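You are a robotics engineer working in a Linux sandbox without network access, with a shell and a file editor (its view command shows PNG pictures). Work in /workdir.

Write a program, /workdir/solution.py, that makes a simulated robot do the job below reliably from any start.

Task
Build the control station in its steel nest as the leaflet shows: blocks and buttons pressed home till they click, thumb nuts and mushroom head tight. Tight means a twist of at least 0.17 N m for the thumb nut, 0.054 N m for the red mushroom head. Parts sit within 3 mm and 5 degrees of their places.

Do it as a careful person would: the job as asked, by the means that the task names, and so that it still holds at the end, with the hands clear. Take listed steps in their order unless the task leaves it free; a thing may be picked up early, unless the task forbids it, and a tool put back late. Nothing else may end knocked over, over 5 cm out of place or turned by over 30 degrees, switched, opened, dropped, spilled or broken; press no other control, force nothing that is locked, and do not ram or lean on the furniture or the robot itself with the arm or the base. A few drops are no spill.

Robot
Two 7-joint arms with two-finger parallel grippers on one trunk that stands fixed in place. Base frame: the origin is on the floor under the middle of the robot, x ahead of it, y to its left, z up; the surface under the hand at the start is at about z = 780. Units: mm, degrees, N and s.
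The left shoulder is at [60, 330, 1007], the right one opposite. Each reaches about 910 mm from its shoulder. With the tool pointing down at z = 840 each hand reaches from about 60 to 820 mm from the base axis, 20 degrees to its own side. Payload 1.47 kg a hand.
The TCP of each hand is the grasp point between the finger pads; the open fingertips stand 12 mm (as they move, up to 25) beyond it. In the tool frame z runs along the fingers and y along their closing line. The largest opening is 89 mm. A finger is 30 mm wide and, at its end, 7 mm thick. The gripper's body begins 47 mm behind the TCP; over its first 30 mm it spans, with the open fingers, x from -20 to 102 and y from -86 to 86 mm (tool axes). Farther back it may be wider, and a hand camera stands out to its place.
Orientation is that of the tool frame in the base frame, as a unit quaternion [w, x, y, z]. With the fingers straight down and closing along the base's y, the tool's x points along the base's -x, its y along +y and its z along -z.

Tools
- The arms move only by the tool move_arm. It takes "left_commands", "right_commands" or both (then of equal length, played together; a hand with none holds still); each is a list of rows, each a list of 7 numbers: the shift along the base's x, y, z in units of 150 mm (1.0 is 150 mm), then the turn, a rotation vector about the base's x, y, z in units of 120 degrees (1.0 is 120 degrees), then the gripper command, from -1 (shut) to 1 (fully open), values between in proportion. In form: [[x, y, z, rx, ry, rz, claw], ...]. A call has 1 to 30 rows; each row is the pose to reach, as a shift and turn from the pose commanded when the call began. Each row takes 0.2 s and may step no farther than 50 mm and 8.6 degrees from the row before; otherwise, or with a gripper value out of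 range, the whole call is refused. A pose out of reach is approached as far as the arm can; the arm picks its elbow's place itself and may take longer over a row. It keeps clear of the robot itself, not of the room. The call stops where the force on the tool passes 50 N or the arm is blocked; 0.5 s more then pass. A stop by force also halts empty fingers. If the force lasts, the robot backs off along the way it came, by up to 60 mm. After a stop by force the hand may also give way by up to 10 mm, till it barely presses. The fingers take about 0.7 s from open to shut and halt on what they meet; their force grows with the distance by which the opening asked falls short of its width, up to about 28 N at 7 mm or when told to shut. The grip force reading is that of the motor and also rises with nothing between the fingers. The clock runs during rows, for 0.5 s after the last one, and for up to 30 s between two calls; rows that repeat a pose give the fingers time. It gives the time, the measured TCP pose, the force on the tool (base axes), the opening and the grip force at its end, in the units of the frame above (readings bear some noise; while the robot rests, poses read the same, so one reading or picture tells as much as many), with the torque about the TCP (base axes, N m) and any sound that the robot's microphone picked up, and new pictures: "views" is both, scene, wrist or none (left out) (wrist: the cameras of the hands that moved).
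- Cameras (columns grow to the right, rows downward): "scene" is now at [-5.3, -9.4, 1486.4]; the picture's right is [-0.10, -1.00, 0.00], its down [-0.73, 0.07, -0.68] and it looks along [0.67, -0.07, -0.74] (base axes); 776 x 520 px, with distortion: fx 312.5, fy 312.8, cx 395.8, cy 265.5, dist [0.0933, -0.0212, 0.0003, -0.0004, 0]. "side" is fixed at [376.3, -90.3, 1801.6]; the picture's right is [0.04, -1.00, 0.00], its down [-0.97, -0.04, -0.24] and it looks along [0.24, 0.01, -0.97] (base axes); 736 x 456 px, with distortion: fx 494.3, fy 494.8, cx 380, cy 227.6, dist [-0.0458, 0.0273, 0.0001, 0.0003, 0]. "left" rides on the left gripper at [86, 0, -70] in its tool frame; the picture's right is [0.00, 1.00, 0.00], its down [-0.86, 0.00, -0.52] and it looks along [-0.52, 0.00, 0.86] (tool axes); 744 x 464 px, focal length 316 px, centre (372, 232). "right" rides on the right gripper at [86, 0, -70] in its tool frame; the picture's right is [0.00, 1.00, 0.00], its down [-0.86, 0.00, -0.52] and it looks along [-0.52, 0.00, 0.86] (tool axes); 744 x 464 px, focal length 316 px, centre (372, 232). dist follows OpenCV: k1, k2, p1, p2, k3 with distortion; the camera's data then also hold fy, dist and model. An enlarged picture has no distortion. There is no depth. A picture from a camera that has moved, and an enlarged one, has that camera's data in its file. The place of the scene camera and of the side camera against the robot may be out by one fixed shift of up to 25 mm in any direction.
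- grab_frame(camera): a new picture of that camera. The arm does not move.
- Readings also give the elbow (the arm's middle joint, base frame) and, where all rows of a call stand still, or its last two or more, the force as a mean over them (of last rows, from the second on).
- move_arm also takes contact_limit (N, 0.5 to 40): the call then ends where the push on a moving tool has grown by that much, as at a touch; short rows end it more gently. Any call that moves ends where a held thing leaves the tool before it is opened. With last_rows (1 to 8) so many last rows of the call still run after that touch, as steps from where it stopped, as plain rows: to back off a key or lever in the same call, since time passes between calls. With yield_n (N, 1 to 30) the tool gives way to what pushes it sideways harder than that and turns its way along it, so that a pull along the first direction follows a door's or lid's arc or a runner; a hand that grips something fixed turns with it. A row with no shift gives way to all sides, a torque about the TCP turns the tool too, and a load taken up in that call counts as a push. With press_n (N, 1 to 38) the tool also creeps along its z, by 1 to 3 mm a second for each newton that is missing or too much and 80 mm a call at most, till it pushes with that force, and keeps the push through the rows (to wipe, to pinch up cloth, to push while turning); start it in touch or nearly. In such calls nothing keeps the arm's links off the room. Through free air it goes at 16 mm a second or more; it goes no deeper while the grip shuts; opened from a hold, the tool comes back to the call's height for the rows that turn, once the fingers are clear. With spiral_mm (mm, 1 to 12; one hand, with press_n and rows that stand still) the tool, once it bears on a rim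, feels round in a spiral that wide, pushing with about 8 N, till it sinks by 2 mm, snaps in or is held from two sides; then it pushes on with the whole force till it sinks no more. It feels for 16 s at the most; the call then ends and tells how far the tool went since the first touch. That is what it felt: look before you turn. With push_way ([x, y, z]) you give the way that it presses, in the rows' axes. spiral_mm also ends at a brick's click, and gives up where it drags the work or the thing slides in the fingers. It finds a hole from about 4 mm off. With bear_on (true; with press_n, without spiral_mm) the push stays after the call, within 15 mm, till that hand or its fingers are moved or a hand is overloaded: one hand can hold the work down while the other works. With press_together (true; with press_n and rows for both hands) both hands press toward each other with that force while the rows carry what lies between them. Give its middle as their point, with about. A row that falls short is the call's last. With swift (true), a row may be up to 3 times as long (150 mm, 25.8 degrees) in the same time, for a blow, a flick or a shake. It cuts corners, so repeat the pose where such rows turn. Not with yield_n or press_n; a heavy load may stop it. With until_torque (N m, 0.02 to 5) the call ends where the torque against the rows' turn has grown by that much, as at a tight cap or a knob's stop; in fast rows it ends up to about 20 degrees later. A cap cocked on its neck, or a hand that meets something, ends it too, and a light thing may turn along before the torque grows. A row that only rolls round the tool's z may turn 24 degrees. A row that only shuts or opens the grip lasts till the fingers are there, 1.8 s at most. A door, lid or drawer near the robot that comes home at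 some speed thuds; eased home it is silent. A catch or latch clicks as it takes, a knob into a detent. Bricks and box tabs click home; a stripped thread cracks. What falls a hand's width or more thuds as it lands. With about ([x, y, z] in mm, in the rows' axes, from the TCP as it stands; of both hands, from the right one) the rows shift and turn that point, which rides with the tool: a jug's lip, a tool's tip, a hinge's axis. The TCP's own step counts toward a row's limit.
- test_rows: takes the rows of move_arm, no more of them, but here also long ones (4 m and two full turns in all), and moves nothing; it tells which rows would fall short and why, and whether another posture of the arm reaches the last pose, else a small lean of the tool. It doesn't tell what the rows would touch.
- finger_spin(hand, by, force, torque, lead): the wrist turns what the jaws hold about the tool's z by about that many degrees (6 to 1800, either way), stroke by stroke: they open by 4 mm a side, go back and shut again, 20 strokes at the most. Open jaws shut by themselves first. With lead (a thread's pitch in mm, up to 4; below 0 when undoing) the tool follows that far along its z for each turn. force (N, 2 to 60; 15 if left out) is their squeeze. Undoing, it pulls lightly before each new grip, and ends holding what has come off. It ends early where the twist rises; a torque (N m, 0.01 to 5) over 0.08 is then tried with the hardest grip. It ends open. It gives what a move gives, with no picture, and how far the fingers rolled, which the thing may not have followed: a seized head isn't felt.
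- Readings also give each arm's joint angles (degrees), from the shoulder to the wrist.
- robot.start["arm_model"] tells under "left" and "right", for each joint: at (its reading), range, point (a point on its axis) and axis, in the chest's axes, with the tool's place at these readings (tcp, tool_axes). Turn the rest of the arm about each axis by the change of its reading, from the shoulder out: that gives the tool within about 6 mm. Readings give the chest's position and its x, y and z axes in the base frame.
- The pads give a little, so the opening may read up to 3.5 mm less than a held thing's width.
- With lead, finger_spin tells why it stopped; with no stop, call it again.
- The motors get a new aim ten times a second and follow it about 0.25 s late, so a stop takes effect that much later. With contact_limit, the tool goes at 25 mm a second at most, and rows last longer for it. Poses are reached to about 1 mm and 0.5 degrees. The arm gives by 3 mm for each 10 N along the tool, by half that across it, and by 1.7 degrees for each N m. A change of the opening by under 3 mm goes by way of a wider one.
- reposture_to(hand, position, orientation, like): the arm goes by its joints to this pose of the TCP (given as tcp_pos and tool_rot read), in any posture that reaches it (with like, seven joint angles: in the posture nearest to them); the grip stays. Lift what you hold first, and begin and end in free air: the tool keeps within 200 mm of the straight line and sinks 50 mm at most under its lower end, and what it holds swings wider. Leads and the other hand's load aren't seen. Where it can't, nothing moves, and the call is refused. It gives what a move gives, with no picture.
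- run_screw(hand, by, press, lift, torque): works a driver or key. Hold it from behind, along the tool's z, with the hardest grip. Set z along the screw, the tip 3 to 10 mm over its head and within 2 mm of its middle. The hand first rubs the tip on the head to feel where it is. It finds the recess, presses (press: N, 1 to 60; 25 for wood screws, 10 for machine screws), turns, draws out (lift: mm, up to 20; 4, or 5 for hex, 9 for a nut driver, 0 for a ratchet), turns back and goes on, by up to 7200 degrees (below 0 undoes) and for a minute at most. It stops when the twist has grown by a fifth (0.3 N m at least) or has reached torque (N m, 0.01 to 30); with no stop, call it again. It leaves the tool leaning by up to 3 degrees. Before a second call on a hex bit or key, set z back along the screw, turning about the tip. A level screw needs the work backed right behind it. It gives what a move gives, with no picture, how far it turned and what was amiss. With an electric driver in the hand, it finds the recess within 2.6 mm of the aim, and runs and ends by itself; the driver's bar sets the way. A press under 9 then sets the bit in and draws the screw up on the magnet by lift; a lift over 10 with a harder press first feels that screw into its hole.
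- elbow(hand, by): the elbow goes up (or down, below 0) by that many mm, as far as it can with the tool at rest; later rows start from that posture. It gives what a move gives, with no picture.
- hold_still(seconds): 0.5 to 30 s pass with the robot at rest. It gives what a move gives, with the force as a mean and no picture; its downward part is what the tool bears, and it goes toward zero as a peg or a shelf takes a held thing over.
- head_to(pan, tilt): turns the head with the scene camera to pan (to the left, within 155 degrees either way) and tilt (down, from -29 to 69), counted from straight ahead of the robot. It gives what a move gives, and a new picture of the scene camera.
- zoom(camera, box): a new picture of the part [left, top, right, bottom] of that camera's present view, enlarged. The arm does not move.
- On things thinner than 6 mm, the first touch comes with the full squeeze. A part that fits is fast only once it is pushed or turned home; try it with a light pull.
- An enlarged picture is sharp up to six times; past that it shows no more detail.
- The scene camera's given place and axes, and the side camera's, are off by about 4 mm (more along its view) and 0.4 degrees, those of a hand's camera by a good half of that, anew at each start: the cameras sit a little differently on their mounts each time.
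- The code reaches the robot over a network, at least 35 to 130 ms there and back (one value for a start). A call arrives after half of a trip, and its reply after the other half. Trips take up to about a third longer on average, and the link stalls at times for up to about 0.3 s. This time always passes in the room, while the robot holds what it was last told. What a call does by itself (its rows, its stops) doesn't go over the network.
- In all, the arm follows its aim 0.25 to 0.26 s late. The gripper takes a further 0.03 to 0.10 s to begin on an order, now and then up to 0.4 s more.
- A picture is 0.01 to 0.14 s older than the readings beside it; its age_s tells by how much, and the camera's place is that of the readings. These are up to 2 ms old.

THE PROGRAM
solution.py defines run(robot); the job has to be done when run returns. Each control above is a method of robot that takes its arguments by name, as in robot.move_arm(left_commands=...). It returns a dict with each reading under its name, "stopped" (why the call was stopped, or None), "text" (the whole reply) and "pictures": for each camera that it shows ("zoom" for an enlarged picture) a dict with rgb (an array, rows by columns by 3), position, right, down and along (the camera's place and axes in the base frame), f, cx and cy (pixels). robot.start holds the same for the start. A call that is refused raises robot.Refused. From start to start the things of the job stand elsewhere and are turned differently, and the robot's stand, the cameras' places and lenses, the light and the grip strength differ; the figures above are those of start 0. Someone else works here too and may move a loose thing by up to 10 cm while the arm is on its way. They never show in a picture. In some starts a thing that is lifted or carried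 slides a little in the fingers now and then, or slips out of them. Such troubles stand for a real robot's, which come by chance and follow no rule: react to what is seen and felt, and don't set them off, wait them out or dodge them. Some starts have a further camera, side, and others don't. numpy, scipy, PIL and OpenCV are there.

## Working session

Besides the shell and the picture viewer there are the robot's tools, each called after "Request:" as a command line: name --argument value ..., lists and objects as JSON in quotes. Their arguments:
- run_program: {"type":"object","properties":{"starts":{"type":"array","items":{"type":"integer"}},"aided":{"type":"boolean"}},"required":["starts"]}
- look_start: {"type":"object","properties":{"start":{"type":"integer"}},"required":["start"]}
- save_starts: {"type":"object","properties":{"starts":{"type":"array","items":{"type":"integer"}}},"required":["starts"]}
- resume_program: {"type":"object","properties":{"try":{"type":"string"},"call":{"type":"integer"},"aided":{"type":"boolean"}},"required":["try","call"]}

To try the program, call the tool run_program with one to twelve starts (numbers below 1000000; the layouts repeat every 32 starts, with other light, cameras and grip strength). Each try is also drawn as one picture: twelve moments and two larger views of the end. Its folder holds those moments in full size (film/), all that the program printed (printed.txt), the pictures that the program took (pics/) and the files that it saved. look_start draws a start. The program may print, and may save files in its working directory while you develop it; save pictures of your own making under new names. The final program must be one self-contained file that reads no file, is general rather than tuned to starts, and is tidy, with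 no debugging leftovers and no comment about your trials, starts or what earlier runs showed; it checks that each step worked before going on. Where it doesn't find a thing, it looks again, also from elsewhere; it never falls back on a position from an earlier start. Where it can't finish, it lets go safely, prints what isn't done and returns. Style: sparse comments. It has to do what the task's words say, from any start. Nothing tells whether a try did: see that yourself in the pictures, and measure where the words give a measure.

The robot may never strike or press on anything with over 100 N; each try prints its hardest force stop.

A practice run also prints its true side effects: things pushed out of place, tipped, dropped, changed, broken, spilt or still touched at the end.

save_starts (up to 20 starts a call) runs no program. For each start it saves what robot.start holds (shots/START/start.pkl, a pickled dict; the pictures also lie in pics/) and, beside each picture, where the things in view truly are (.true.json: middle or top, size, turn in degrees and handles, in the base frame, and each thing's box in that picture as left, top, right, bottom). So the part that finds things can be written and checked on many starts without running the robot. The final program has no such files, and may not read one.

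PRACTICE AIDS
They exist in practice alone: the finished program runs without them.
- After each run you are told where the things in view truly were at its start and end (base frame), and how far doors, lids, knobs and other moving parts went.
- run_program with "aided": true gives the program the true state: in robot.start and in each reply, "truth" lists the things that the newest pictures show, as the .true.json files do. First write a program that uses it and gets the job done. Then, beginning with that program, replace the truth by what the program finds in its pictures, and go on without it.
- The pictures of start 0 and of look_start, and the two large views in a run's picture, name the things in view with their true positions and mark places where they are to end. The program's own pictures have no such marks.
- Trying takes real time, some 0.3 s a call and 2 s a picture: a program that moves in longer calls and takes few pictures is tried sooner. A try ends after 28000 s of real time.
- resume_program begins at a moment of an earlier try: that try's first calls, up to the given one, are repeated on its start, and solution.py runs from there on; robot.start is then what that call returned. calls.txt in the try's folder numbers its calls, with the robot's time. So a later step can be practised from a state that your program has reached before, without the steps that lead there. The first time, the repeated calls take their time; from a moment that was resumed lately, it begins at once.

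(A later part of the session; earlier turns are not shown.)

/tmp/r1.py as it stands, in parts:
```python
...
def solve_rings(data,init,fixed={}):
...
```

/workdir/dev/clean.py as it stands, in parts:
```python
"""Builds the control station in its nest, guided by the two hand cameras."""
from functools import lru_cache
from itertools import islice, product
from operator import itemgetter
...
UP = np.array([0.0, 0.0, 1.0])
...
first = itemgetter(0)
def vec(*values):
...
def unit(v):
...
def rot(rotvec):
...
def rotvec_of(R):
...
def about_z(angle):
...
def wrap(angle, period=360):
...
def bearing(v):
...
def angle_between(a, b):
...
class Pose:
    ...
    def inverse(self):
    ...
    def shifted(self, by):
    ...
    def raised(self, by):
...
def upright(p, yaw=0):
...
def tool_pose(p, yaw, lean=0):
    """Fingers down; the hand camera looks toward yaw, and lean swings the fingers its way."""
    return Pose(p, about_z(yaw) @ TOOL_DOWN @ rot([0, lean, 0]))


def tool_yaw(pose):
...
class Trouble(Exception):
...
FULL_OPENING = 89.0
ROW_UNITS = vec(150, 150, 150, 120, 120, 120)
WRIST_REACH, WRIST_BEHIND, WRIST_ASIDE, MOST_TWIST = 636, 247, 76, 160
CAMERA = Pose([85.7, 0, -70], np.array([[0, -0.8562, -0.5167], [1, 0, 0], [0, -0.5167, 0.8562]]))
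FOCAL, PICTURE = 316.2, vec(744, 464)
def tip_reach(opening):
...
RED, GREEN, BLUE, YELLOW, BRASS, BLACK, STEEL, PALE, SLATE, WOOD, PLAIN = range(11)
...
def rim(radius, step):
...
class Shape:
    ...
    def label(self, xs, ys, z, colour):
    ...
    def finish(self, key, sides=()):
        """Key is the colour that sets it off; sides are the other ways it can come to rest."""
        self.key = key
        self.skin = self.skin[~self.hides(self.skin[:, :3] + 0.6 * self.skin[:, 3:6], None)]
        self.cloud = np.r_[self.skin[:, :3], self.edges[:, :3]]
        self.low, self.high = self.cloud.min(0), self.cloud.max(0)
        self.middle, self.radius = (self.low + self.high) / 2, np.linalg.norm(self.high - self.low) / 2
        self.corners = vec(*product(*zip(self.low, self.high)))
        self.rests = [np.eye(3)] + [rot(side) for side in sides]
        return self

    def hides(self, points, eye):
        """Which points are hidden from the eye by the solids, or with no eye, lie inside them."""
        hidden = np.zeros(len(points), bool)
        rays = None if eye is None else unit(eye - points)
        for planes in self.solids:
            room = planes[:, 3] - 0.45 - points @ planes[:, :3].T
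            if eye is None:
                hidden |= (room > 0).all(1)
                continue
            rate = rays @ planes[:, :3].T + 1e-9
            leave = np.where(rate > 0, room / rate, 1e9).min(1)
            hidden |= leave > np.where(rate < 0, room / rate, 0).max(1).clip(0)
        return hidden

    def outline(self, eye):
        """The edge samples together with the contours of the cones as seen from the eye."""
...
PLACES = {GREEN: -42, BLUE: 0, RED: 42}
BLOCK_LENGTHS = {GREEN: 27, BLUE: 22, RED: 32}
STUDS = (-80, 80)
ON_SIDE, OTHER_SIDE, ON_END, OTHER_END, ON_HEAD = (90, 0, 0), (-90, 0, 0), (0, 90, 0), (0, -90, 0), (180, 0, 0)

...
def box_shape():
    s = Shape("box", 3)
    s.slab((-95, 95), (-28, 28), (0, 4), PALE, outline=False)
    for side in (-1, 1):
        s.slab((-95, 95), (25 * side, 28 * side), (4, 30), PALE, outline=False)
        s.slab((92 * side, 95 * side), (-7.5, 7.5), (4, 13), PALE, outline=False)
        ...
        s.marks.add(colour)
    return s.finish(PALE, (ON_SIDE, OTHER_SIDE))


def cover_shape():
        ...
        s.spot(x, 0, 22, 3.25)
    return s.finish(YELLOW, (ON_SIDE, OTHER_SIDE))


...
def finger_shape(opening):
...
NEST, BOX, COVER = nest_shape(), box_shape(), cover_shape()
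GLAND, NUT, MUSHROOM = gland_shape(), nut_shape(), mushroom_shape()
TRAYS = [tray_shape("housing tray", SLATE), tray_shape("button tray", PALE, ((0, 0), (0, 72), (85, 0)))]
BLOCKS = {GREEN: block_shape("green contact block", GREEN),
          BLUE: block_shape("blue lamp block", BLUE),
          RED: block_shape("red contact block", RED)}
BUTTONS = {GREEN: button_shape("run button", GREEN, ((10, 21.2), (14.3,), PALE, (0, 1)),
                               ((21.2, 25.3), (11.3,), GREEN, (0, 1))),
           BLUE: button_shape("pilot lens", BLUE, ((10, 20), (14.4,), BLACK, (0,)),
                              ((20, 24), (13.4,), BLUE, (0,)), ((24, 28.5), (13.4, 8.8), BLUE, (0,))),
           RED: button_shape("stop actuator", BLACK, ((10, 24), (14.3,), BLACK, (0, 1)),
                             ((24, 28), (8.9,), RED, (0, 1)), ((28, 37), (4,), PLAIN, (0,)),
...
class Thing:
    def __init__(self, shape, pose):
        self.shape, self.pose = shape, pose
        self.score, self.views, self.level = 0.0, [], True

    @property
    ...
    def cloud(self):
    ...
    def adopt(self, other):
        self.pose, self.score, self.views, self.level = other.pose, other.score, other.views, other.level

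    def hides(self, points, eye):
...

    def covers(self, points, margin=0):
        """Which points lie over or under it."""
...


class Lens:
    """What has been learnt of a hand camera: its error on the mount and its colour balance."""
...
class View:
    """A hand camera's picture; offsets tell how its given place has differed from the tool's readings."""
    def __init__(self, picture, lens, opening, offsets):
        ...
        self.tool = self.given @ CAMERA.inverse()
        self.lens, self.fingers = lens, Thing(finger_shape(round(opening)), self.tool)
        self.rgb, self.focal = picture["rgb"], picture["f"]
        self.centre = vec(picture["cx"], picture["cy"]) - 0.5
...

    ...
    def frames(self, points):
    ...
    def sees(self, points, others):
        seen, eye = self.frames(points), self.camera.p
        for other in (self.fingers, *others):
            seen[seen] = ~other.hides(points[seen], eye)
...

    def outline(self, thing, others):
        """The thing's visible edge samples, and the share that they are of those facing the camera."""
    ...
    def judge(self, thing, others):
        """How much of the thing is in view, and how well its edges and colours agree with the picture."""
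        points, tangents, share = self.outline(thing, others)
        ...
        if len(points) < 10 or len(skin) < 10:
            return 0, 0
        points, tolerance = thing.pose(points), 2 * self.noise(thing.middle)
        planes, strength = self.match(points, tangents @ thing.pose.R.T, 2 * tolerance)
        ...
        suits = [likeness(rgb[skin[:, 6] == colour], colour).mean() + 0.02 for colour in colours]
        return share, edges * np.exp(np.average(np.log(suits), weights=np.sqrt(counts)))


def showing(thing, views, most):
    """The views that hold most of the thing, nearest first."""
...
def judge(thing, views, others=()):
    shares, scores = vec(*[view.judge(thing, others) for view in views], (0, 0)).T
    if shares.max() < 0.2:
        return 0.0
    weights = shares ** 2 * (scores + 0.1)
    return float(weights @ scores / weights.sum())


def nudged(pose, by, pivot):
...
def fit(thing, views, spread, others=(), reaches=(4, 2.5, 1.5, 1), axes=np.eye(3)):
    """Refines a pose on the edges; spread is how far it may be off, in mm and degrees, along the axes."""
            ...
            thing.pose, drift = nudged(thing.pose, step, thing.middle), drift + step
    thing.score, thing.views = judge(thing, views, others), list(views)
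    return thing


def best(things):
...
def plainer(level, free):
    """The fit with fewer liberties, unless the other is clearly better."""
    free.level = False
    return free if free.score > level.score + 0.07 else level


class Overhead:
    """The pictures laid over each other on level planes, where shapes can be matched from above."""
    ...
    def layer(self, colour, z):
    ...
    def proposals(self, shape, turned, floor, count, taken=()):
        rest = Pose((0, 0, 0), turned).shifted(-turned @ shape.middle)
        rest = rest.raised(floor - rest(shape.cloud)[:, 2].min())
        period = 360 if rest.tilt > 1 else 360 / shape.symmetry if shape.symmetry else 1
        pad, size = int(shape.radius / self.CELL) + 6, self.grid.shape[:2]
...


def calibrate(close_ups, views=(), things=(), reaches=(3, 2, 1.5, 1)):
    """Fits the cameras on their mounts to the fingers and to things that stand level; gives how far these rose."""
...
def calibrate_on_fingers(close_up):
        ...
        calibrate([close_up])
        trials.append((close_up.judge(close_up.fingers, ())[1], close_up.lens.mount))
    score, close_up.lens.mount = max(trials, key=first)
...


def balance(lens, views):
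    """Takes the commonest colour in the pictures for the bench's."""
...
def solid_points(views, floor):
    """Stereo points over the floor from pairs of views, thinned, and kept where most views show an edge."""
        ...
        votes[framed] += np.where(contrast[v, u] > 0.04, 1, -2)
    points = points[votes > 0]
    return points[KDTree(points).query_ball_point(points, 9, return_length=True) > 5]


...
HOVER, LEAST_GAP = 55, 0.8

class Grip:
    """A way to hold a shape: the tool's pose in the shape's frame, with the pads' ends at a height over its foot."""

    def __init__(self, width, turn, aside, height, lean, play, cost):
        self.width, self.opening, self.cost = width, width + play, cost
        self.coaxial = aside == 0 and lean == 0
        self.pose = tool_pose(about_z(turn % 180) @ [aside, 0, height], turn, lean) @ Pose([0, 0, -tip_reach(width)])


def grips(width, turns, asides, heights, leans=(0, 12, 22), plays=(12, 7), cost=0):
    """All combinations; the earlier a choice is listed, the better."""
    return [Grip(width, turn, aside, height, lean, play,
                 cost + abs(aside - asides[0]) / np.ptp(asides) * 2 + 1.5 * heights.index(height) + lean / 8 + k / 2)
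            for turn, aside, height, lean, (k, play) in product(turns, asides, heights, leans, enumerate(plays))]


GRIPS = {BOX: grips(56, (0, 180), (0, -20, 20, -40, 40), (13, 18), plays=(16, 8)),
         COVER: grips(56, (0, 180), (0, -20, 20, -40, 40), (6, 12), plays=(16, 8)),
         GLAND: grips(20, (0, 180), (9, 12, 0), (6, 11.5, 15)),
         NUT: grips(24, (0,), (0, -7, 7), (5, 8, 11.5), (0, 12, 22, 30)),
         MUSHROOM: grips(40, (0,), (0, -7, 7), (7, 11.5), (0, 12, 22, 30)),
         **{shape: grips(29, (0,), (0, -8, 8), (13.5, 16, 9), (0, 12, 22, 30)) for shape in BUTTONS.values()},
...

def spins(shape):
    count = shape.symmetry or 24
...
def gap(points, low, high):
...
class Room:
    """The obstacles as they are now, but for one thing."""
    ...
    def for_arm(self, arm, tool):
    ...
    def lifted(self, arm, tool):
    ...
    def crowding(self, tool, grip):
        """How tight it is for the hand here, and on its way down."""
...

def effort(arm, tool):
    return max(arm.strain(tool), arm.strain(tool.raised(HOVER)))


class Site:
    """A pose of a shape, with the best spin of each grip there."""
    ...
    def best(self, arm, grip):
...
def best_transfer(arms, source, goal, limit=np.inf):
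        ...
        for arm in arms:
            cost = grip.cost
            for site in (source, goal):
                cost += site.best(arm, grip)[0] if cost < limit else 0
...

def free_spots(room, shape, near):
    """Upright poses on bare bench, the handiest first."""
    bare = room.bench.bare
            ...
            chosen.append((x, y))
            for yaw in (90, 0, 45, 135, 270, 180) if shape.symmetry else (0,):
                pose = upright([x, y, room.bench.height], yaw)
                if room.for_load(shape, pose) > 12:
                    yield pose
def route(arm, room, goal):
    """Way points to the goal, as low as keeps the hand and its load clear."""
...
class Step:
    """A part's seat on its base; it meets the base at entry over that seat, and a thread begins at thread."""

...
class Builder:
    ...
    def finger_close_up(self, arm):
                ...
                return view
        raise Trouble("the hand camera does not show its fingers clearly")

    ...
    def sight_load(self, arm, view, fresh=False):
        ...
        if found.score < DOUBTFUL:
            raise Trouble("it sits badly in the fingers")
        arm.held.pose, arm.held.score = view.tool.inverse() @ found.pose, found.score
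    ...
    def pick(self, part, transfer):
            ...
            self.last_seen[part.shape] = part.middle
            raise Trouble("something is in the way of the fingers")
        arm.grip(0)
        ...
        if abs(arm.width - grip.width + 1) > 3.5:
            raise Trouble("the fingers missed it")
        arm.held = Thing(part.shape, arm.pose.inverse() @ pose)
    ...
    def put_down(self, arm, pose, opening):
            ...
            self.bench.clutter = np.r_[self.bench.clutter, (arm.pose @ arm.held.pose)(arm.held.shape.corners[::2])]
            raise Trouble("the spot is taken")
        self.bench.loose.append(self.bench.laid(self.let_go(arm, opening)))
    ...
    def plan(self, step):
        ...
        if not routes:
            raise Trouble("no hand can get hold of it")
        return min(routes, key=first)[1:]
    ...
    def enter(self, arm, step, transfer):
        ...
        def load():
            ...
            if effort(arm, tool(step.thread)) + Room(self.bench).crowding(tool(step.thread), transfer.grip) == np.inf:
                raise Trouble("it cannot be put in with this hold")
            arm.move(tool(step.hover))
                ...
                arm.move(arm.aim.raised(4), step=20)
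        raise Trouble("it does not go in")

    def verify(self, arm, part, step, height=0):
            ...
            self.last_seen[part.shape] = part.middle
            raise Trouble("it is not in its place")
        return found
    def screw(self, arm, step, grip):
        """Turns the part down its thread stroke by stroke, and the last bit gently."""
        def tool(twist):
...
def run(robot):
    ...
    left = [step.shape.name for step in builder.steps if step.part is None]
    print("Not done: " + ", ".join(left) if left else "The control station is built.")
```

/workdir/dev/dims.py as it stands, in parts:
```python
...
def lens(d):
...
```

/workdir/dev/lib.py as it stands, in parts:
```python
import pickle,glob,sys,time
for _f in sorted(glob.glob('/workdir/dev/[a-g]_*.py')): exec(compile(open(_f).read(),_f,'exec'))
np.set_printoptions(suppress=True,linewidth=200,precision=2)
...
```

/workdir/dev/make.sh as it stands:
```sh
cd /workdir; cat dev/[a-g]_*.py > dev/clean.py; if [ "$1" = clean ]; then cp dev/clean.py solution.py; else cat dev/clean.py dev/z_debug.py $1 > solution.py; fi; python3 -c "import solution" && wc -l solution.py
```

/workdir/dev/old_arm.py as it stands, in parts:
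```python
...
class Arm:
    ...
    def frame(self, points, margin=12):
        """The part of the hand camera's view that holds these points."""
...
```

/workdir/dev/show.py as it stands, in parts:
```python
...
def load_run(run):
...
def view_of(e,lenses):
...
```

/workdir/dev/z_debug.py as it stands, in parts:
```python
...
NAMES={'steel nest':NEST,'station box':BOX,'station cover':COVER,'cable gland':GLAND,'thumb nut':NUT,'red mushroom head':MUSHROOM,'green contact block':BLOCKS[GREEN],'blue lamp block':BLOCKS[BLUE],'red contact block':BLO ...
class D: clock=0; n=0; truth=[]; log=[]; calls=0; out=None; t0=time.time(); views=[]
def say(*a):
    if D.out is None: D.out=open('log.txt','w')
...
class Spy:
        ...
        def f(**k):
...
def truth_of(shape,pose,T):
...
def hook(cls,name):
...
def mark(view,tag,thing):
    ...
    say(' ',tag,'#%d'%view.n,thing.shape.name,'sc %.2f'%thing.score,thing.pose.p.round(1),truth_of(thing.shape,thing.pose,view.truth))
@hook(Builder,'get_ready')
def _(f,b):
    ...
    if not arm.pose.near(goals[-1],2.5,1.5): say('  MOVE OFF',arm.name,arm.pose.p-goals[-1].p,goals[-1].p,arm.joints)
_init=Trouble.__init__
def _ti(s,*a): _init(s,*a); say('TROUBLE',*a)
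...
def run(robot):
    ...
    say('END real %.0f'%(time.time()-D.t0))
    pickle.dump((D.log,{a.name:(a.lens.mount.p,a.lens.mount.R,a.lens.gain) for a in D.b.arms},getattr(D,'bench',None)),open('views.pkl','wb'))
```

View /tmp/m.png

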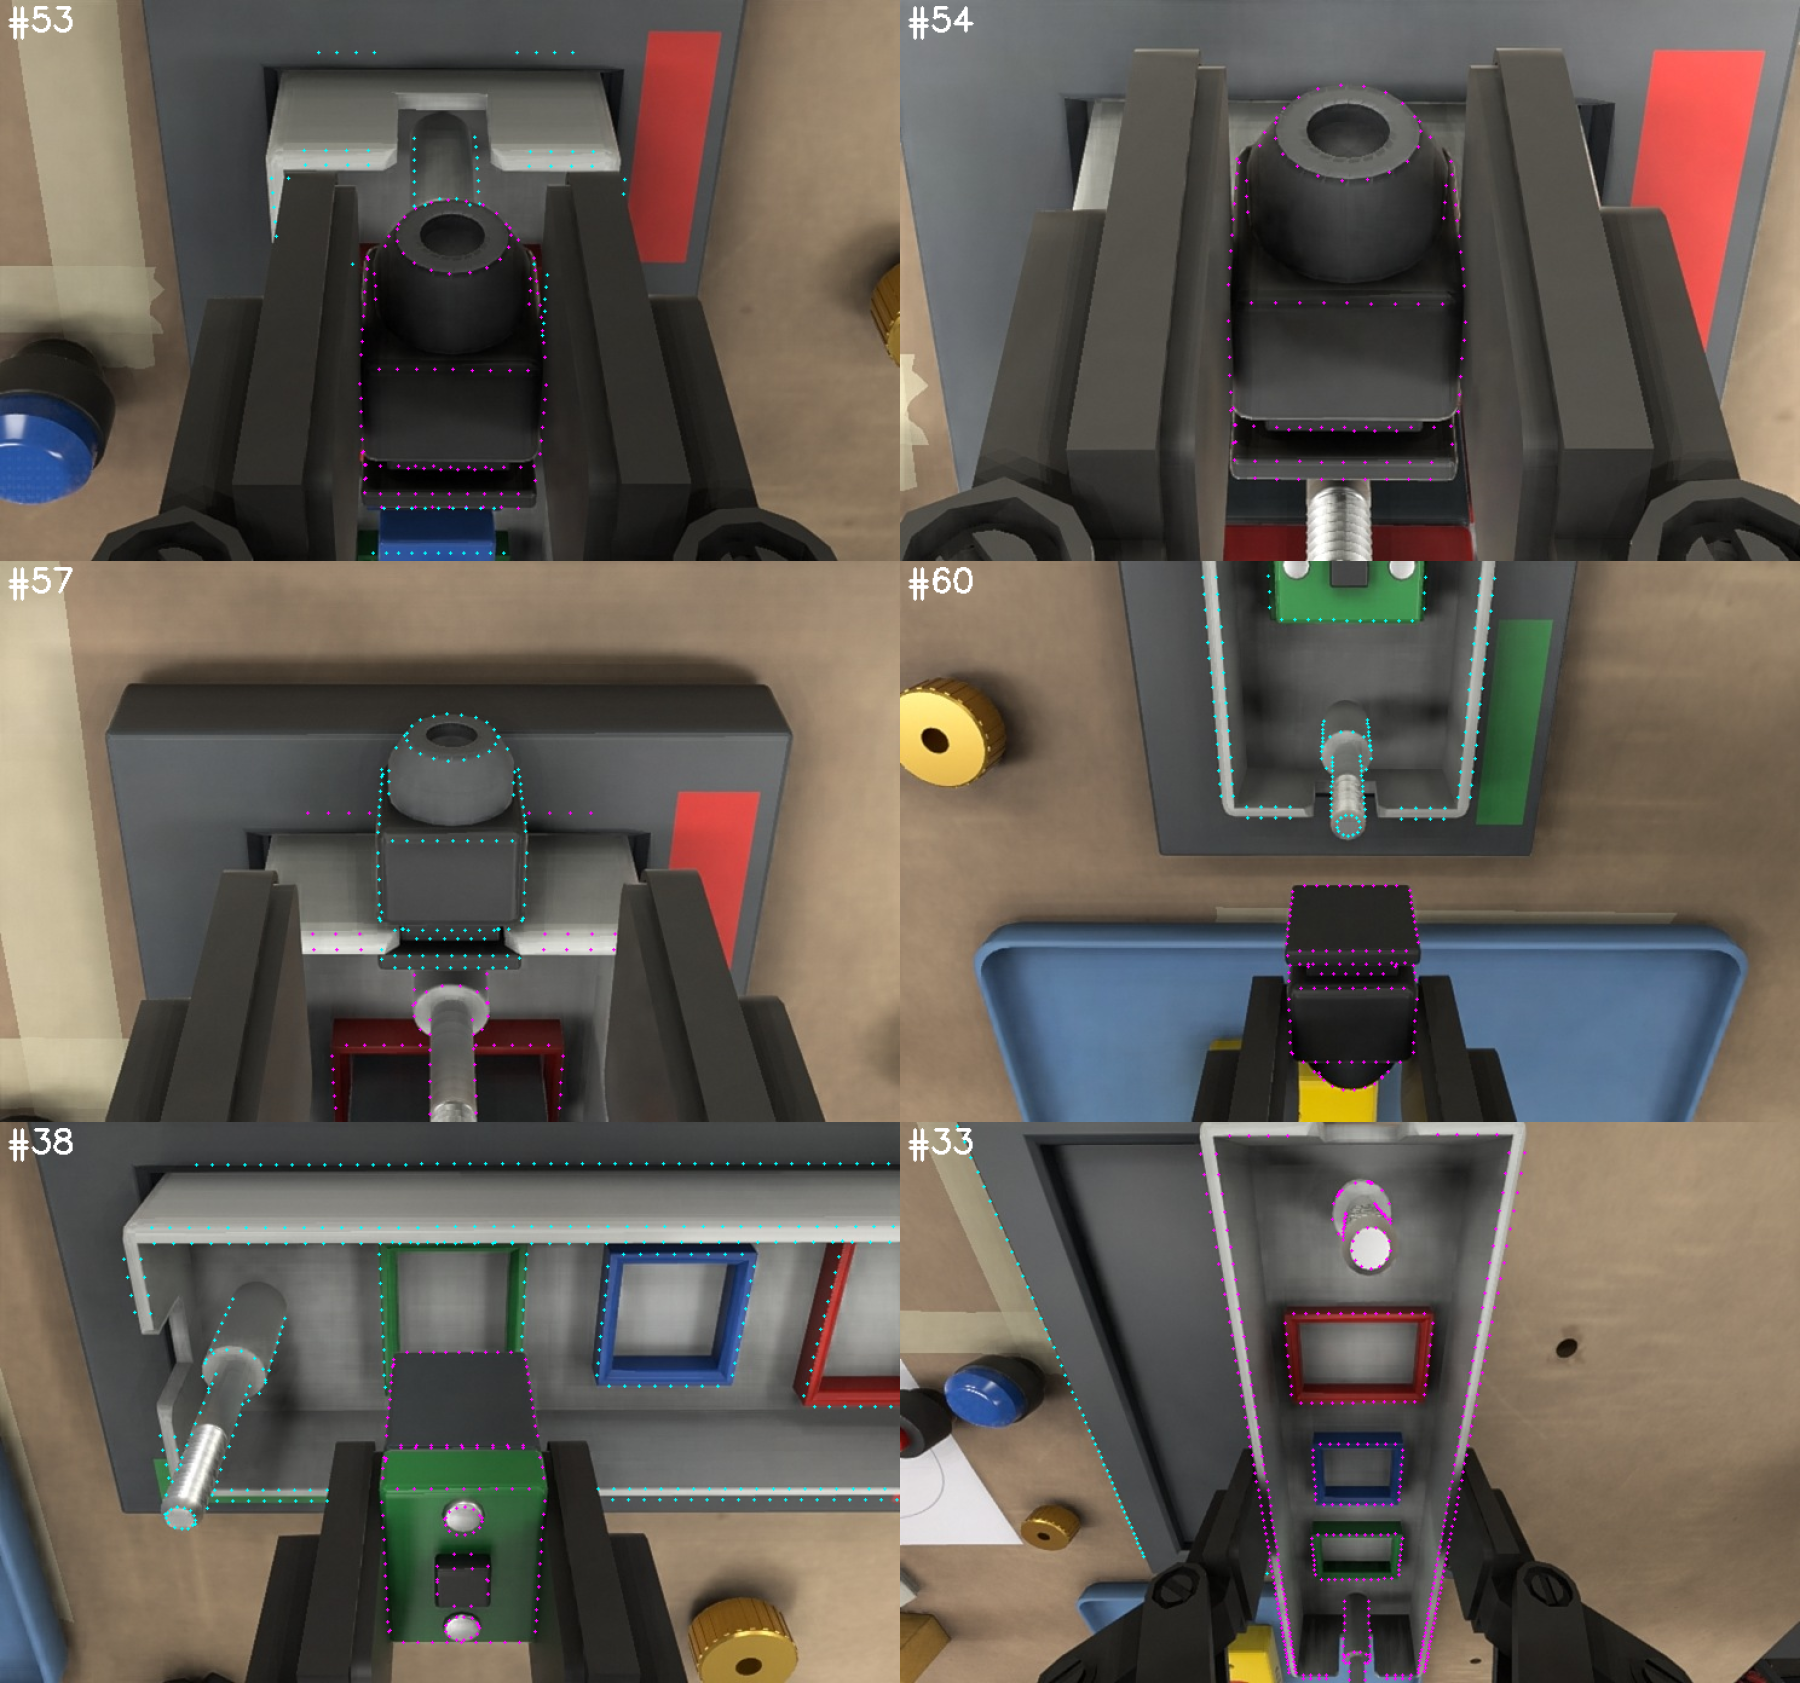

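```bash
cd /workdir; python3 - <<'E'
import pickle
s=pickle.load(open('shots/0/start.pkl','rb'))
for j in s['arm_model']['left']['joints'] if 'joints' in s['arm_model']['left'] else s['arm_model']['left'].items(): print(j)
print([k for k in s])
E
cat >> /tmp/r1.py <<'E'
solve_rings([(v,c,dict(stem=[(428,74),(360,88)],cb=[(428,105),(300,138),(560,138)],bb=[(428,211),(300,250),(556,250)],bt=[(428,261),(260,365),(596,365),(330,281),(526,281)],top=[(428,350),(311,420),(545,420)])),
 (w,c2,dict(cb=[(450,155),(380,176),(520,176)],bb=[(450,196)],bt=[(450,401),(343,310),(562,310)],top=[(450,259),(405,273),(495,270)]))],
 dict(stem=(11,0),cb=(14.4,10),bb=(13.4,20),bt=(13.4,24),top=(8.8,28.5)),dict(cb=(None,10),top=(None,29)))
E
python3 /tmp/r1.py | tail -6
```

```text
('at', [34.13, -10.27, 5.24, 113.85, 0.95, 76.35, -140.92])
('range', [[-175.0, 175.0], [-116.0, 118.0], [-175.0, 175.0], [-3.0, 181.0], [-175.0, 175.0], [-95.0, 178.0], [-175.0, 175.0]])
('point', [[60.0, 330.0, 0.0], [60.0, 330.0, 0.0], [16.8, 359.3, 288.3], [56.7, 326.5, 297.6], [328.5, 104.2, 292.3], [328.5, 104.2, 292.3], [387.5, 56.3, 195.3]])
('axis', [[0.0, 0.0, -1.0], [0.5611, 0.8278, 0.0], [0.1476, -0.1, -0.984], [0.6332, 0.7738, 0.0163], [-0.7546, 0.6125, 0.2356], [0.6302, 0.7764, 0.0001], [-0.0005, 0.0002, 1.0]])
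('slides', [False, False, False, False, False, False, False])
('tcp', [387.6, 56.2, 45.5])
('tool_axes', [[-1.0, -0.0002, -0.0005], [-0.0002, 1.0, -0.0002], [0.0005, -0.0002, -1.0]])
['stopped', 'text', 'clock', 'left_tcp_pos', 'left_tool_rot', 'left_contact_force', 'left_wrist_torque', 'left_gripper_width', 'left_grip_force', 'left_joint angles', 'left_elbow', 'right_tcp_pos', 'right_tool_rot', 'right_contact_force', 'right_wrist_torque', 'right_gripper_width', 'right_grip_force', 'right_joint angles', 'right_elbow', 'chest position', 'chest axes', 'head pan, tilt', 'pictures', 'arm_model']
5.381061770854892 [-1.44 -0.16 -0.56 -0.14]
  stem [10.99  2.13]
  cb [14.79  9.97]
  bb [13.25 20.15]
  bt [13.1  24.97]
  top [ 8.92 29.05]
```

```bash
cd /workdir; cp -r dev /tmp/dev_v1; python3 - <<'E'
import re
def sub(f,a,b,n=1):
    s=open(f).read(); assert s.count(a)>=1,(f,a); open(f,'w').write(s.replace(a,b) if n==0 else s.replace(a,b,n))
A,B,C,Dd,Ee,F=['dev/'+n+'.py' for n in('a_base','b_shapes','c_vision','d_arm','e_bench','f_plan')]
sub(A,'the hand camera looks toward yaw, and lean swings the fingers its way.','the hand camera looks toward yaw, and lean swings the fingers the other way.')
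sub(A,'from functools import lru_cache','from collections import Counter\nfrom functools import lru_cache')
sub(A,'from itertools import islice, product','from itertools import groupby, islice, product')
# shapes
sub(B,'''((20, 24), (13.4,), BLUE, (0,)), ((24, 28.5), (13.4, 8.8), BLUE, (0,))),''','''((20, 25), (13.1,), BLUE, (0,)), ((25, 29), (13.1, 8.9), BLUE, (0,))),''')
sub(B,'''((10, 21.2), (14.3,), PALE, (0, 1)),''','''((10, 21.2), (14.3,), PLAIN, (0, 1)),''')
sub(B,'''    return s.finish(PALE, (ON_SIDE, OTHER_SIDE))''','''    return s.finish(PALE)''')
sub(B,'''    return s.finish(YELLOW, (ON_SIDE, OTHER_SIDE))''','''    return s.finish(YELLOW)''')
sub(B,'''ON_SIDE, OTHER_SIDE, ON_END, OTHER_END, ON_HEAD = (90, 0, 0), (-90, 0, 0), (0, 90, 0), (0, -90, 0), (180, 0, 0)''','''ON_SIDE, ON_END, OTHER_END, ON_HEAD = (90, 0, 0), (0, 90, 0), (0, -90, 0), (180, 0, 0)''')
sub(B,'''        self.corners = vec(*product(*zip(self.low, self.high)))
''','''        self.corners = vec(*product(*zip(self.low, self.high)))
        self.heart = self.skin[self.skin[:, 6] == key, :3].mean(0)
''')
# vision
sub(C,'''        self.score, self.views, self.level = 0.0, [], True
''','''        self.score, self.edge_score, self.views, self.level = 0.0, 0.0, [], True
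''')
sub(C,'''        self.pose, self.score, self.views, self.level = other.pose, other.score, other.views, other.level
''','''        vars(self).update(vars(other))
''')
sub(C,'''        self.lens, self.fingers = lens, Thing(finger_shape(round(opening)), self.tool)
''','''        self.lens, self.fingers, self.loads = lens, Thing(finger_shape(round(opening)), self.tool), []
''')
sub(C,'for other in (self.fingers, *others):','for other in (self.fingers, *self.loads, *others):')
sub(C,'''how well its edges and colours agree with the picture."""''','''how well its edges and its colours agree with the picture."""''')
sub(C,'''            return 0, 0
''','''            return 0, 0, 0
''')
sub(C,'return share, edges * np.exp(','return share, edges, np.exp(')
sub(C,'''    shares, scores = vec(*[view.judge(thing, others) for view in views], (0, 0)).T
    if shares.max() < 0.2:
        return 0.0
    weights = shares ** 2 * (scores + 0.1)
    return float(weights @ scores / weights.sum())
''','''    """How well it agrees with the views in all, and in its edges alone."""
    shares, edges, colours = vec(*[view.judge(thing, others) for view in views], (1e-6, 0, 0)).T
    weights = shares ** 2 * (edges * colours + 0.1)
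    return np.average(edges * colours, weights=weights) * (shares.max() > 0.2), np.average(edges, weights=weights)
''')
sub(C,'''    thing.score, thing.views = judge(thing, views, others), list(views)''','''    (thing.score, thing.edge_score), thing.views = judge(thing, views, others), list(views)''')
sub(C,'''    return free if free.score > level.score + 0.07 else level''','''    return free if free.edge_score > level.edge_score + 0.08 else level''')
sub(C,'''        trials.append((close_up.judge(close_up.fingers, ())[1], close_up.lens.mount))''','''        trials.append((judge(close_up.fingers, [close_up])[0], close_up.lens.mount))''')
sub(C,'''    points = points[votes > 0]
    return points[KDTree(points).query_ball_point(points, 9, return_length=True) > 5]''','''    return points[votes > 0]


def without_strays(points):
    return points[KDTree(points).query_ball_point(points, 9, return_length=True) > 5]''')
E
cat > dev/d_arm.py <<'E'


# ---------------------------------------------------------------- arms

class Arm:
    def __init__(self, robot, name):
        self.robot, self.name = robot, name
        self.side = 1 if name == "left" else -1
        self.shoulder = vec(*robot.start["chest position"]) + (60, 330 * self.side, 0)
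        self.rest = tool_pose([330, 430 * self.side, 1090], -90 * self.side)
        self.lens, self.camera_offsets = Lens(), []
        self.claw, self.held, self.clicks, self.tried = FULL_OPENING, None, 0, Counter()
        self.read(robot.start)

    def call(self, control, **arguments):
        try:
            return getattr(self.robot, control)(**arguments)
        except self.robot.Refused as refusal:
            raise Trouble(f"the robot refused: {refusal}") from refusal

    def read(self, reply, aim=None):
        """Takes in the readings, and averages them into an estimate of the commanded pose."""
        w, x, y, z = reply[self.name + "_tool_rot"]
        self.pose = Pose(reply[self.name + "_tcp_pos"], Rotation.from_quat([x, y, z, w]).as_matrix())
        self.force = vec(*reply[self.name + "_contact_force"])
        self.torque = vec(*reply[self.name + "_wrist_torque"])
        self.elbow = vec(*reply[self.name + "_elbow"])
        self.width = reply[self.name + "_gripper_width"]
        self.twist = self.side * reply[self.name + "_joint angles"][6]
        self.stopped = reply["stopped"] or ""
        self.clicks += "snap" in reply["text"]
        if aim is None or self.stopped or not self.pose.near(aim, 3, 1.5):
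            self.aim, self.trust = self.pose, 1
            return
        self.trust = min(self.trust + 1, 4)
        turn = rot(rotvec_of(self.pose.R @ aim.R.T) / self.trust)
        self.aim = Pose(aim.p + (self.pose.p - aim.p) / self.trust, turn @ aim.R)

    @property
    def load(self):
        return Thing(self.held.shape, self.pose @ self.held.pose)

    def posture(self, pose):
        """With the elbow up: the distance from shoulder to wrist, and the wrist's twist and bend."""
        z = pose.R[:, 2]
        out = pose.p - WRIST_BEHIND * z - self.shoulder
        forearm = unit(unit(out) - 0.9 * UP * np.sqrt(max(0, 1 - (np.linalg.norm(out) / 725) ** 2)))
        aside = unit(forearm - (forearm @ z) * z)
        twist = np.degrees(np.arctan2(aside @ pose.R[:, 1], aside @ pose.R[:, 0]))
        return np.linalg.norm(out - WRIST_ASIDE * aside), twist, angle_between(forearm, z)

    def strain(self, pose):
        """Zero for an easy pose, infinite for one out of reach."""
        stretch, twist, bend = self.posture(pose)
        if not 200 < stretch < WRIST_REACH or abs(twist) > MOST_TWIST or bend < 12 or pose.p[0] < 280:
            return np.inf
        return max(0, stretch - 600) / 15 + max(0, abs(twist) - 130) / 20 + abs(twist) / 400 + max(0, 28 - bend) / 6

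    def unwound_yaw(self, pose, twist):
        nominal = twist + 180 + bearing(pose.p - self.shoulder)
        return nominal + wrap(tool_yaw(pose) - nominal)

    def path(self, goals, step=45, turn=8):
        """Poses along straight lines that turn the way the wrist allows."""
        pose, poses = self.aim, []
        yaw = self.unwound_yaw(pose, self.twist)
        for goal in goals:
            if poses and goal.near(pose, 0.1, 0.1):
                continue
            small = goal.near(pose, 100, 20)
            swing = wrap(tool_yaw(goal) - yaw) if small else self.unwound_yaw(goal, self.posture(goal)[1]) - yaw
            tilt = rotvec_of(about_z(-swing) @ goal.R @ pose.R.T)
            count = int(1 + max(np.linalg.norm(goal.p - pose.p) / step, (abs(swing) + np.linalg.norm(tilt)) / turn))
            for t in np.arange(1, count + 1) / count:
                poses.append(Pose(pose.p + t * (goal.p - pose.p), about_z(t * swing) @ rot(t * tilt) @ pose.R))
            pose, yaw = goal, yaw + swing
        return poses

    def send(self, shifts, aim=None, **options):
        claw = float(np.clip(2 * self.claw / FULL_OPENING - 1, -1, 1))
        rows = [[float(v) for v in vec(*shift) / ROW_UNITS] + [claw] for shift in shifts]
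        self.read(self.call("move_arm", **{self.name + "_commands": rows}, **options), aim)
        if self.held and self.width < 10:
            raise Trouble("it slipped out of the fingers")

    def play(self, poses, **options):
        """Runs the poses as rows; False if the robot stopped on the way."""
        while poses:
            shifts = []
            for pose in poses[:30]:
                turn = rotvec_of(pose.R @ self.aim.R.T)
                if np.linalg.norm(turn) > 150 and shifts:
                    break
                shifts.append((*pose.p - self.aim.p, *turn))
            self.send(shifts, poses[len(shifts) - 1], **options)
            if self.stopped:
                return False
            poses = poses[len(shifts):]
        return True

    def move(self, *goals, step=45):
        poses = self.path(goals, step)
        if not self.play(poses + poses[-1:]):
            raise Trouble("the arm was stopped: " + self.stopped)

    def settle(self, goal, mm=0.4, tries=3):
        for _ in range(tries):
            self.move(goal, step=20)
            if np.linalg.norm((self.pose.p - goal.p)[:2]) < mm:
                break

    def feel(self, goal, force):
        """Moves till it touches something; True if it did."""
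        return not self.play(self.path([goal], 5), contact_limit=force)

    def press(self, force, rows=6, slide=(0, 0)):
        self.send([[*slide, 0, 0, 0, 0]] * rows, press_n=force, push_way=[0, 0, -1])

    def grip(self, opening):
        self.claw = opening
        self.send([[0] * 6] * 2, self.aim)

    def turn(self, degrees, about=None, **options):
        """Turns clockwise: round the tool's own axis, or round an upright axis through a point."""
        axis, step, pivot = (self.aim.R[:, 2], 23.5, self.aim.p) if about is None else (-UP, 8, about)
        turns = np.outer(np.linspace(0, degrees, int(np.ceil(abs(degrees) / step)) + 1)[1:], axis)
        if about is not None:
            options["about"] = (about - self.aim.p).tolist()
        self.send([(0, 0, 0, *turn) for turn in turns], nudged(self.aim, vec(0, 0, 0, *turns[-1]), pivot), **options)

    def take_posture(self, pose):
        x, y, z, w = Rotation.from_matrix(pose.R).as_quat()
        like = [-self.side * bearing(pose.p - self.shoulder), 0, 0, 110, 0, 65, self.side * self.posture(pose)[1]]
        self.read(self.call("reposture_to", hand=self.name, position=pose.p.tolist(),
                            orientation=[float(v) for v in (w, x, y, z)], like=[float(v) for v in like]))

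    @property
    def elbow_aside(self):
        wrist = self.pose.p - WRIST_BEHIND * self.pose.R[:, 2]
        return abs((self.elbow - self.shoulder) @ unit(np.cross(UP, wrist - self.shoulder)))

    def lift_elbow(self):
        self.read(self.call("elbow", hand=self.name, by=200), self.aim)

    def view(self, box):
        picture = self.call("zoom", camera=self.name, box=[int(round(v)) for v in box])["pictures"]["zoom"]
        self.camera_offsets.append(picture["position"] - self.pose(CAMERA.p))
        return View(picture, self.lens, self.width, self.camera_offsets)

    def look(self, *clouds, margin=14):
        """An enlarged picture that holds these points."""
        local = (self.pose @ CAMERA @ self.lens.mount).inverse()(np.vstack(clouds))
        pixels = PICTURE / 2 + FOCAL * local[:, :2] / np.maximum(local[:, 2:], 20)
        low, high = np.clip(pixels.min(0) - margin, 0, PICTURE), np.clip(pixels.max(0) + margin, 0, PICTURE)
        half = PICTURE / 2 * np.clip(((high - low) / PICTURE).max(), 1 / 4, 1)
        middle = np.clip((low + high) / 2, half, PICTURE - half)
        return self.view([*(middle - half), *(middle + half)])
E
cat > dev/e_bench.py <<'E'


# ---------------------------------------------------------------- the bench

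FIXTURES = [NEST, *TRAYS]
PARTS = [BOX, COVER, MUSHROOM, *BLOCKS.values(), *BUTTONS.values(), NUT, NUT, GLAND, GLAND]
WORK_AREA = (280, -600), (880, 680)
CERTAIN, SURE, DOUBTFUL = 0.6, 0.42, 0.28
RIM_WIDTHS = (2.6, 0), (-2.6, 0), (0, 2.6), (0, -2.6)


class Bench:
    """Where the things of the job are, and what else is in the way."""

    def __init__(self):
        self.height = 780.0
        self.fixed, self.loose, self.built, self.refuted = [], [], [], []
        self.clutter, self.bare = np.zeros((0, 3)), np.zeros((0, 3))

    @property
    def things(self):
        return self.fixed + self.loose + self.built

    def missing(self):
        shapes = FIXTURES + PARTS
        for thing in self.things:
            shapes.remove(thing.shape)
        return shapes

    def placed(self, shape):
        return next(thing for thing in self.fixed + self.built if thing.shape is shape)

    def floor(self, point):
        in_tray = any(thing.shape in TRAYS and thing.covers(point, -2) for thing in self.fixed)
        return self.height + 4 * in_tray

    def around(self, thing):
        return [other for other in self.things if other is not thing
                and np.linalg.norm(other.middle - thing.middle) < other.shape.radius + thing.shape.radius + 50]

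    def obstacles(self, without=None):
        points = np.vstack([self.clutter, *[thing.cloud for thing in self.things if thing is not without]])
        return points[points[:, 2] > self.height + 5.5]

    def laid(self, thing):
        """The thing lying flat on the face that is nearest to the bench."""
        ups = [thing.pose.R @ rest[2] for rest in thing.shape.rests]
        up = max(ups, key=lambda v: v[2])
        pose = nudged(thing.pose, np.r_[0, 0, 0, unit(np.cross(up, UP)) * angle_between(up, UP)], thing.middle)
        floor = self.height if thing.shape in FIXTURES else self.floor(thing.middle)
        return Thing(thing.shape, pose.raised(floor - pose(thing.shape.cloud)[:, 2].min()))

    def refined(self, thing, views, others, reaches=(3, 2, 1.2)):
        """Fits the thing as it would stand on the bench, or else as it may lean on something."""
        level = fit(self.laid(thing), views, (4, 4, 0.1, 0.1, 0.1, 10), others, reaches)
        if thing.shape in TRAYS:
            slips = [Thing(thing.shape, level.pose @ Pose([x, y, 0])) for x, y in RIM_WIDTHS]
            return best([level] + [fit(slip, views, (2, 2, 0.1, 0.1, 0.1, 1), others, (1.5, 1)) for slip in slips])
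        return plainer(level, fit(thing, views, (4, 4, 3, 6, 6, 10), others, reaches))

    def best_turned(self, thing, views):
        shape, others = thing.shape, self.around(thing)
        period = 360 if thing.pose.tilt > 30 else 360 / shape.symmetry if shape.symmetry else 1
        turned = [Thing(shape, nudged(thing.pose, vec(0, 0, 0, 0, 0, yaw), thing.pose(shape.heart)))
                  for yaw in np.arange(0, period, 180 if shape.large else 30)]
        return best(self.refined(other, views, others, (5, 3, 2, 1.2)) for other in turned)

    def candidates(self, shape, overhead, rests, floors, count):
        """Fits for the likeliest places, till enough of them are certain."""
        taken = [thing for thing in self.things if thing.shape not in TRAYS and shape not in TRAYS
                 and (len(floors) == 1 or not thing.shape.large)]
        rough, found = [], []
        for rest, floor in product(rests, floors):
            for pose in overhead.proposals(shape, rest, floor, count, taken):
                thing = Thing(shape, pose)
                rough.append(fit(thing, showing(thing, overhead.views, 8 if shape.large else 4), (6, 6, 3, 1, 1, 10),
                                 self.around(thing), (12, 8, 5, 3, 2) if shape.large else (5, 3, 2)))
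        for thing in sorted(rough, key=lambda thing: -thing.score)[:2 if shape.large else 7]:
            certain = [other for other in found if other.score > CERTAIN]
            if len(certain) < self.missing().count(shape) and not any(thing.meets(other) for other in certain):
                found.append(self.best_turned(thing, thing.views))
        return found

    def credible(self, thing):
        if thing.shape not in self.missing() or thing.score < SURE:
            return False
        if thing.score < CERTAIN and any(thing.shape is other.shape and thing.meets(other) for other in self.refuted):
            return False
        others = [other for other in self.around(thing) if other.shape not in TRAYS]
        return thing.shape.large or not any(thing.meets(other) for other in others)

    def review(self, views):
        """Refits what the views show, and forgets loose parts that are gone from their places."""
        for thing in self.loose + self.fixed * (not self.built):
            others = self.around(thing)
            seen = [view for view in showing(thing, views, 8 if thing.shape.large else 5)
                    if view.outline(thing, others)[2] > 0.6]
            if len(seen) > 1:
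                found = self.refined(thing, seen, others)
                if found.score > DOUBTFUL:
                    thing.adopt(found)
                elif thing in self.loose:
                    self.loose.remove(thing)

    def search(self, views, area, fallen=False):
        """Looks in the views for all that is missing; fallen things may lie any way up, and on the work."""
        overhead = Overhead(views, *area)
        floors = [self.height + z for z in ((2, 16, 62) if fallen else (2,))]
        for large in (True, False):
            found = [thing for shape in dict.fromkeys(self.missing()) if shape.large == large
                     for thing in self.candidates(shape, overhead, shape.rests if fallen else shape.rests[:1],
                                                  floors, 2 if large else 3 if fallen else 16)]
            for thing in sorted(found, key=lambda thing: -thing.score):
                if self.credible(thing):
                    (self.fixed if thing.shape in FIXTURES else self.loose).append(thing)
        self.tidy()

    def tidy(self):
        """Drops the stereo points that belong to known things."""
        count = len(self.clutter)
        for thing in self.things:
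            low = self.clutter[:, 2] < thing.cloud[:, 2].max() + (12 if thing.shape in TRAYS else 50)
            self.clutter = self.clutter[~(low & thing.covers(self.clutter, 13 if thing.shape.large else 8))]
        if len(self.clutter) < count:
            self.clutter = without_strays(self.clutter)

    def map_out(self, views, far_views):
        """Maps the clutter, taking for tall what the views do not show to its top, and the bare bench."""
        points = np.vstack([solid_points(views, self.height + 15), solid_points(far_views, self.height + 50)])
        self.clutter = without_strays(points[(points[:, 0] < 1000) & (abs(points[:, 1]) < 800)])
        self.tidy()
        seen_over = sum(view.frames(self.clutter + 30 * UP) for view in views + far_views) > 1
        cut = self.clutter[~seen_over][::3]
        self.clutter = np.vstack([self.clutter, *[cut + z * UP for z in range(8, 160, 8)]])
        overhead = Overhead(views, *WORK_AREA)
        room = overhead.CELL * ndimage.distance_transform_edt(overhead.layer(WOOD, self.height) > 0.7)
        self.bare = np.dstack([overhead.grid, room])[::5, ::5].reshape(-1, 3)

    def lumps(self):
        """The middles of the heaps of clutter that could be a small part."""
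        cells = ((self.clutter[:, :2] + 1000) // 8).astype(int).clip(0, 249)
        taken = np.zeros((250, 250), bool)
        taken[tuple(cells.T)] = True
        labels = ndimage.label(taken, np.ones((3, 3)))[0][tuple(cells.T)]
        heaps = [self.clutter[labels == label] for label in np.unique(labels)]
        heaps = [heap for heap in heaps if np.ptp(heap, axis=0).max() < 60 and heap[:, 2].max() < self.height + 55]
        return [heap.mean(0) for heap in sorted(heaps, key=len) if len(heap) > 12 and heap[:, 0].min() < 820]
E
python3 - <<'E'
def sub(f,a,b,n=1):
    s=open(f).read(); assert s.count(a)>=1,(f,a); open(f,'w').write(s.replace(a,b) if n==0 else s.replace(a,b,n))
A,B,C,Dd,Ee,F=['/workdir/dev/'+n+'.py' for n in('a_base','b_shapes','c_vision','d_arm','e_bench','f_plan')]
sub(B,'''        self.heart = self.skin[self.skin[:, 6] == key, :3].mean(0)
''','''        self.heart, self.large = self.skin[self.skin[:, 6] == key, :3].mean(0), self.radius > 50
''')
sub(C,'''    def covers(self, points, margin=0):''','''    def meets(self, other):
        """Whether the two cannot both be where they are taken to be."""
        if not other.shape.large:
            return np.linalg.norm(self.middle - other.middle) < 16
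        return other.shape.hides(other.pose.inverse()(self.cloud), None).mean() > 0.25

    def covers(self, points, margin=0):''')
sub(F,'''class Grip:
    """A way to hold a shape: the tool's pose in the shape's frame, with the pads' ends at a height over its foot."""

    def __init__(self, width, turn, aside, height, lean, play, cost):
        self.width, self.opening, self.cost = width, width + play, cost
        self.coaxial = aside == 0 and lean == 0
        self.pose = tool_pose(about_z(turn % 180) @ [aside, 0, height], turn, lean) @ Pose([0, 0, -tip_reach(width)])


def grips(width, turns, asides, heights, leans=(0, 12, 22), plays=(12, 7), cost=0):
    """All combinations; the earlier a choice is listed, the better."""
    return [Grip(width, turn, aside, height, lean, play,
                 cost + abs(aside - asides[0]) / np.ptp(asides) * 2 + 1.5 * heights.index(height) + lean / 8 + k / 2)
            for turn, aside, height, lean, (k, play) in product(turns, asides, heights, leans, enumerate(plays))]
''','''class Grip:
    """A way to hold a shape, given by the pose of the pads' ends in the shape's frame."""

    def __init__(self, ends, width, play, cost):
        self.pose = ends @ Pose([0, 0, -tip_reach(width)])
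        self.width, self.opening, self.cost = width, width + play, cost
        self.centred = not ends.p[:2].any() and ends.tilt > 149


def grips(width, turns, asides, heights, leans=(0, 12, 22, 30), plays=(12, 7), cost=0):
    """Grips from above in all combinations; the earlier a choice is listed, the better."""
    return [Grip(tool_pose(about_z(turn % 180) @ [aside, 0, height], turn, lean), width, play,
                 cost + abs(aside - asides[0]) / np.ptp(asides) * 2 + 1.5 * heights.index(height) + lean / 8 + k / 2)
            for turn, aside, height, lean, (k, play) in product(turns, asides, heights, leans, enumerate(plays))]


def righting_grips(width, turns, point):
    """Slanted grips round a point, with which a fallen part can be given a quarter turn."""
    return [Grip(tool_pose(point, turn, lean) @ Pose([aside, 0, depth]), width, play, 10 + abs(aside) / 7 - depth / 4)
            for turn, lean, aside, depth, play in product(turns, (58, 66, -24, -32, 148, 156), (0, -7, 7), (7, 3), (12, 7))]
''')
s=open(F).read(); i=s.index('GRIPS = {'); j=s.index('def spins')
s=s[:i]+'''GRIPS = {BOX: grips(56, (0, 180), (0, -20, 20, -40, 40), (13, 18), (0, 12, 22), plays=(16, 8)),
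         COVER: grips(56, (0, 180), (0, -20, 20, -40, 40), (6, 12), (0, 12, 22), plays=(16, 8)),
         GLAND: grips(20, (0, 180), (9, 12, 0), (6, 11.5, 15)) + righting_grips(20, (0, 180), (0, 0, 10)),
         NUT: grips(24, (0,), (0, -7, 7), (5, 8, 11.5)) + righting_grips(24, (0,), (0, 0, 10)),
         MUSHROOM: grips(40, (0,), (0, -7, 7), (7, 11.5)) + righting_grips(40, (0,), (0, 0, 13)),
         **{shape: grips(29, (0,), (0, -8, 8), (13.5, 16, 9)) + righting_grips(29, (0,), (0, 0, 16))
            for shape in BUTTONS.values()},
         **{shape: grips(20, (90,), (0, -6, 6, -12, 12), (16, 21, 25)) + righting_grips(20, (90,), (0, 0, 18))
            + grips(BLOCK_LENGTHS[colour], (0,), (0, -8, 8), (16, 21, 25), cost=1)
            + righting_grips(BLOCK_LENGTHS[colour], (0,), (0, 0, 18)) for colour, shape in BLOCKS.items()}}


'''+s[j:]
open(F,'w').write(s)
sub(F,'''            cost = grip.cost
''','''            cost = grip.cost + 2 * arm.tried[grip]
''')
sub(F,'''def free_spots(room, shape, near):
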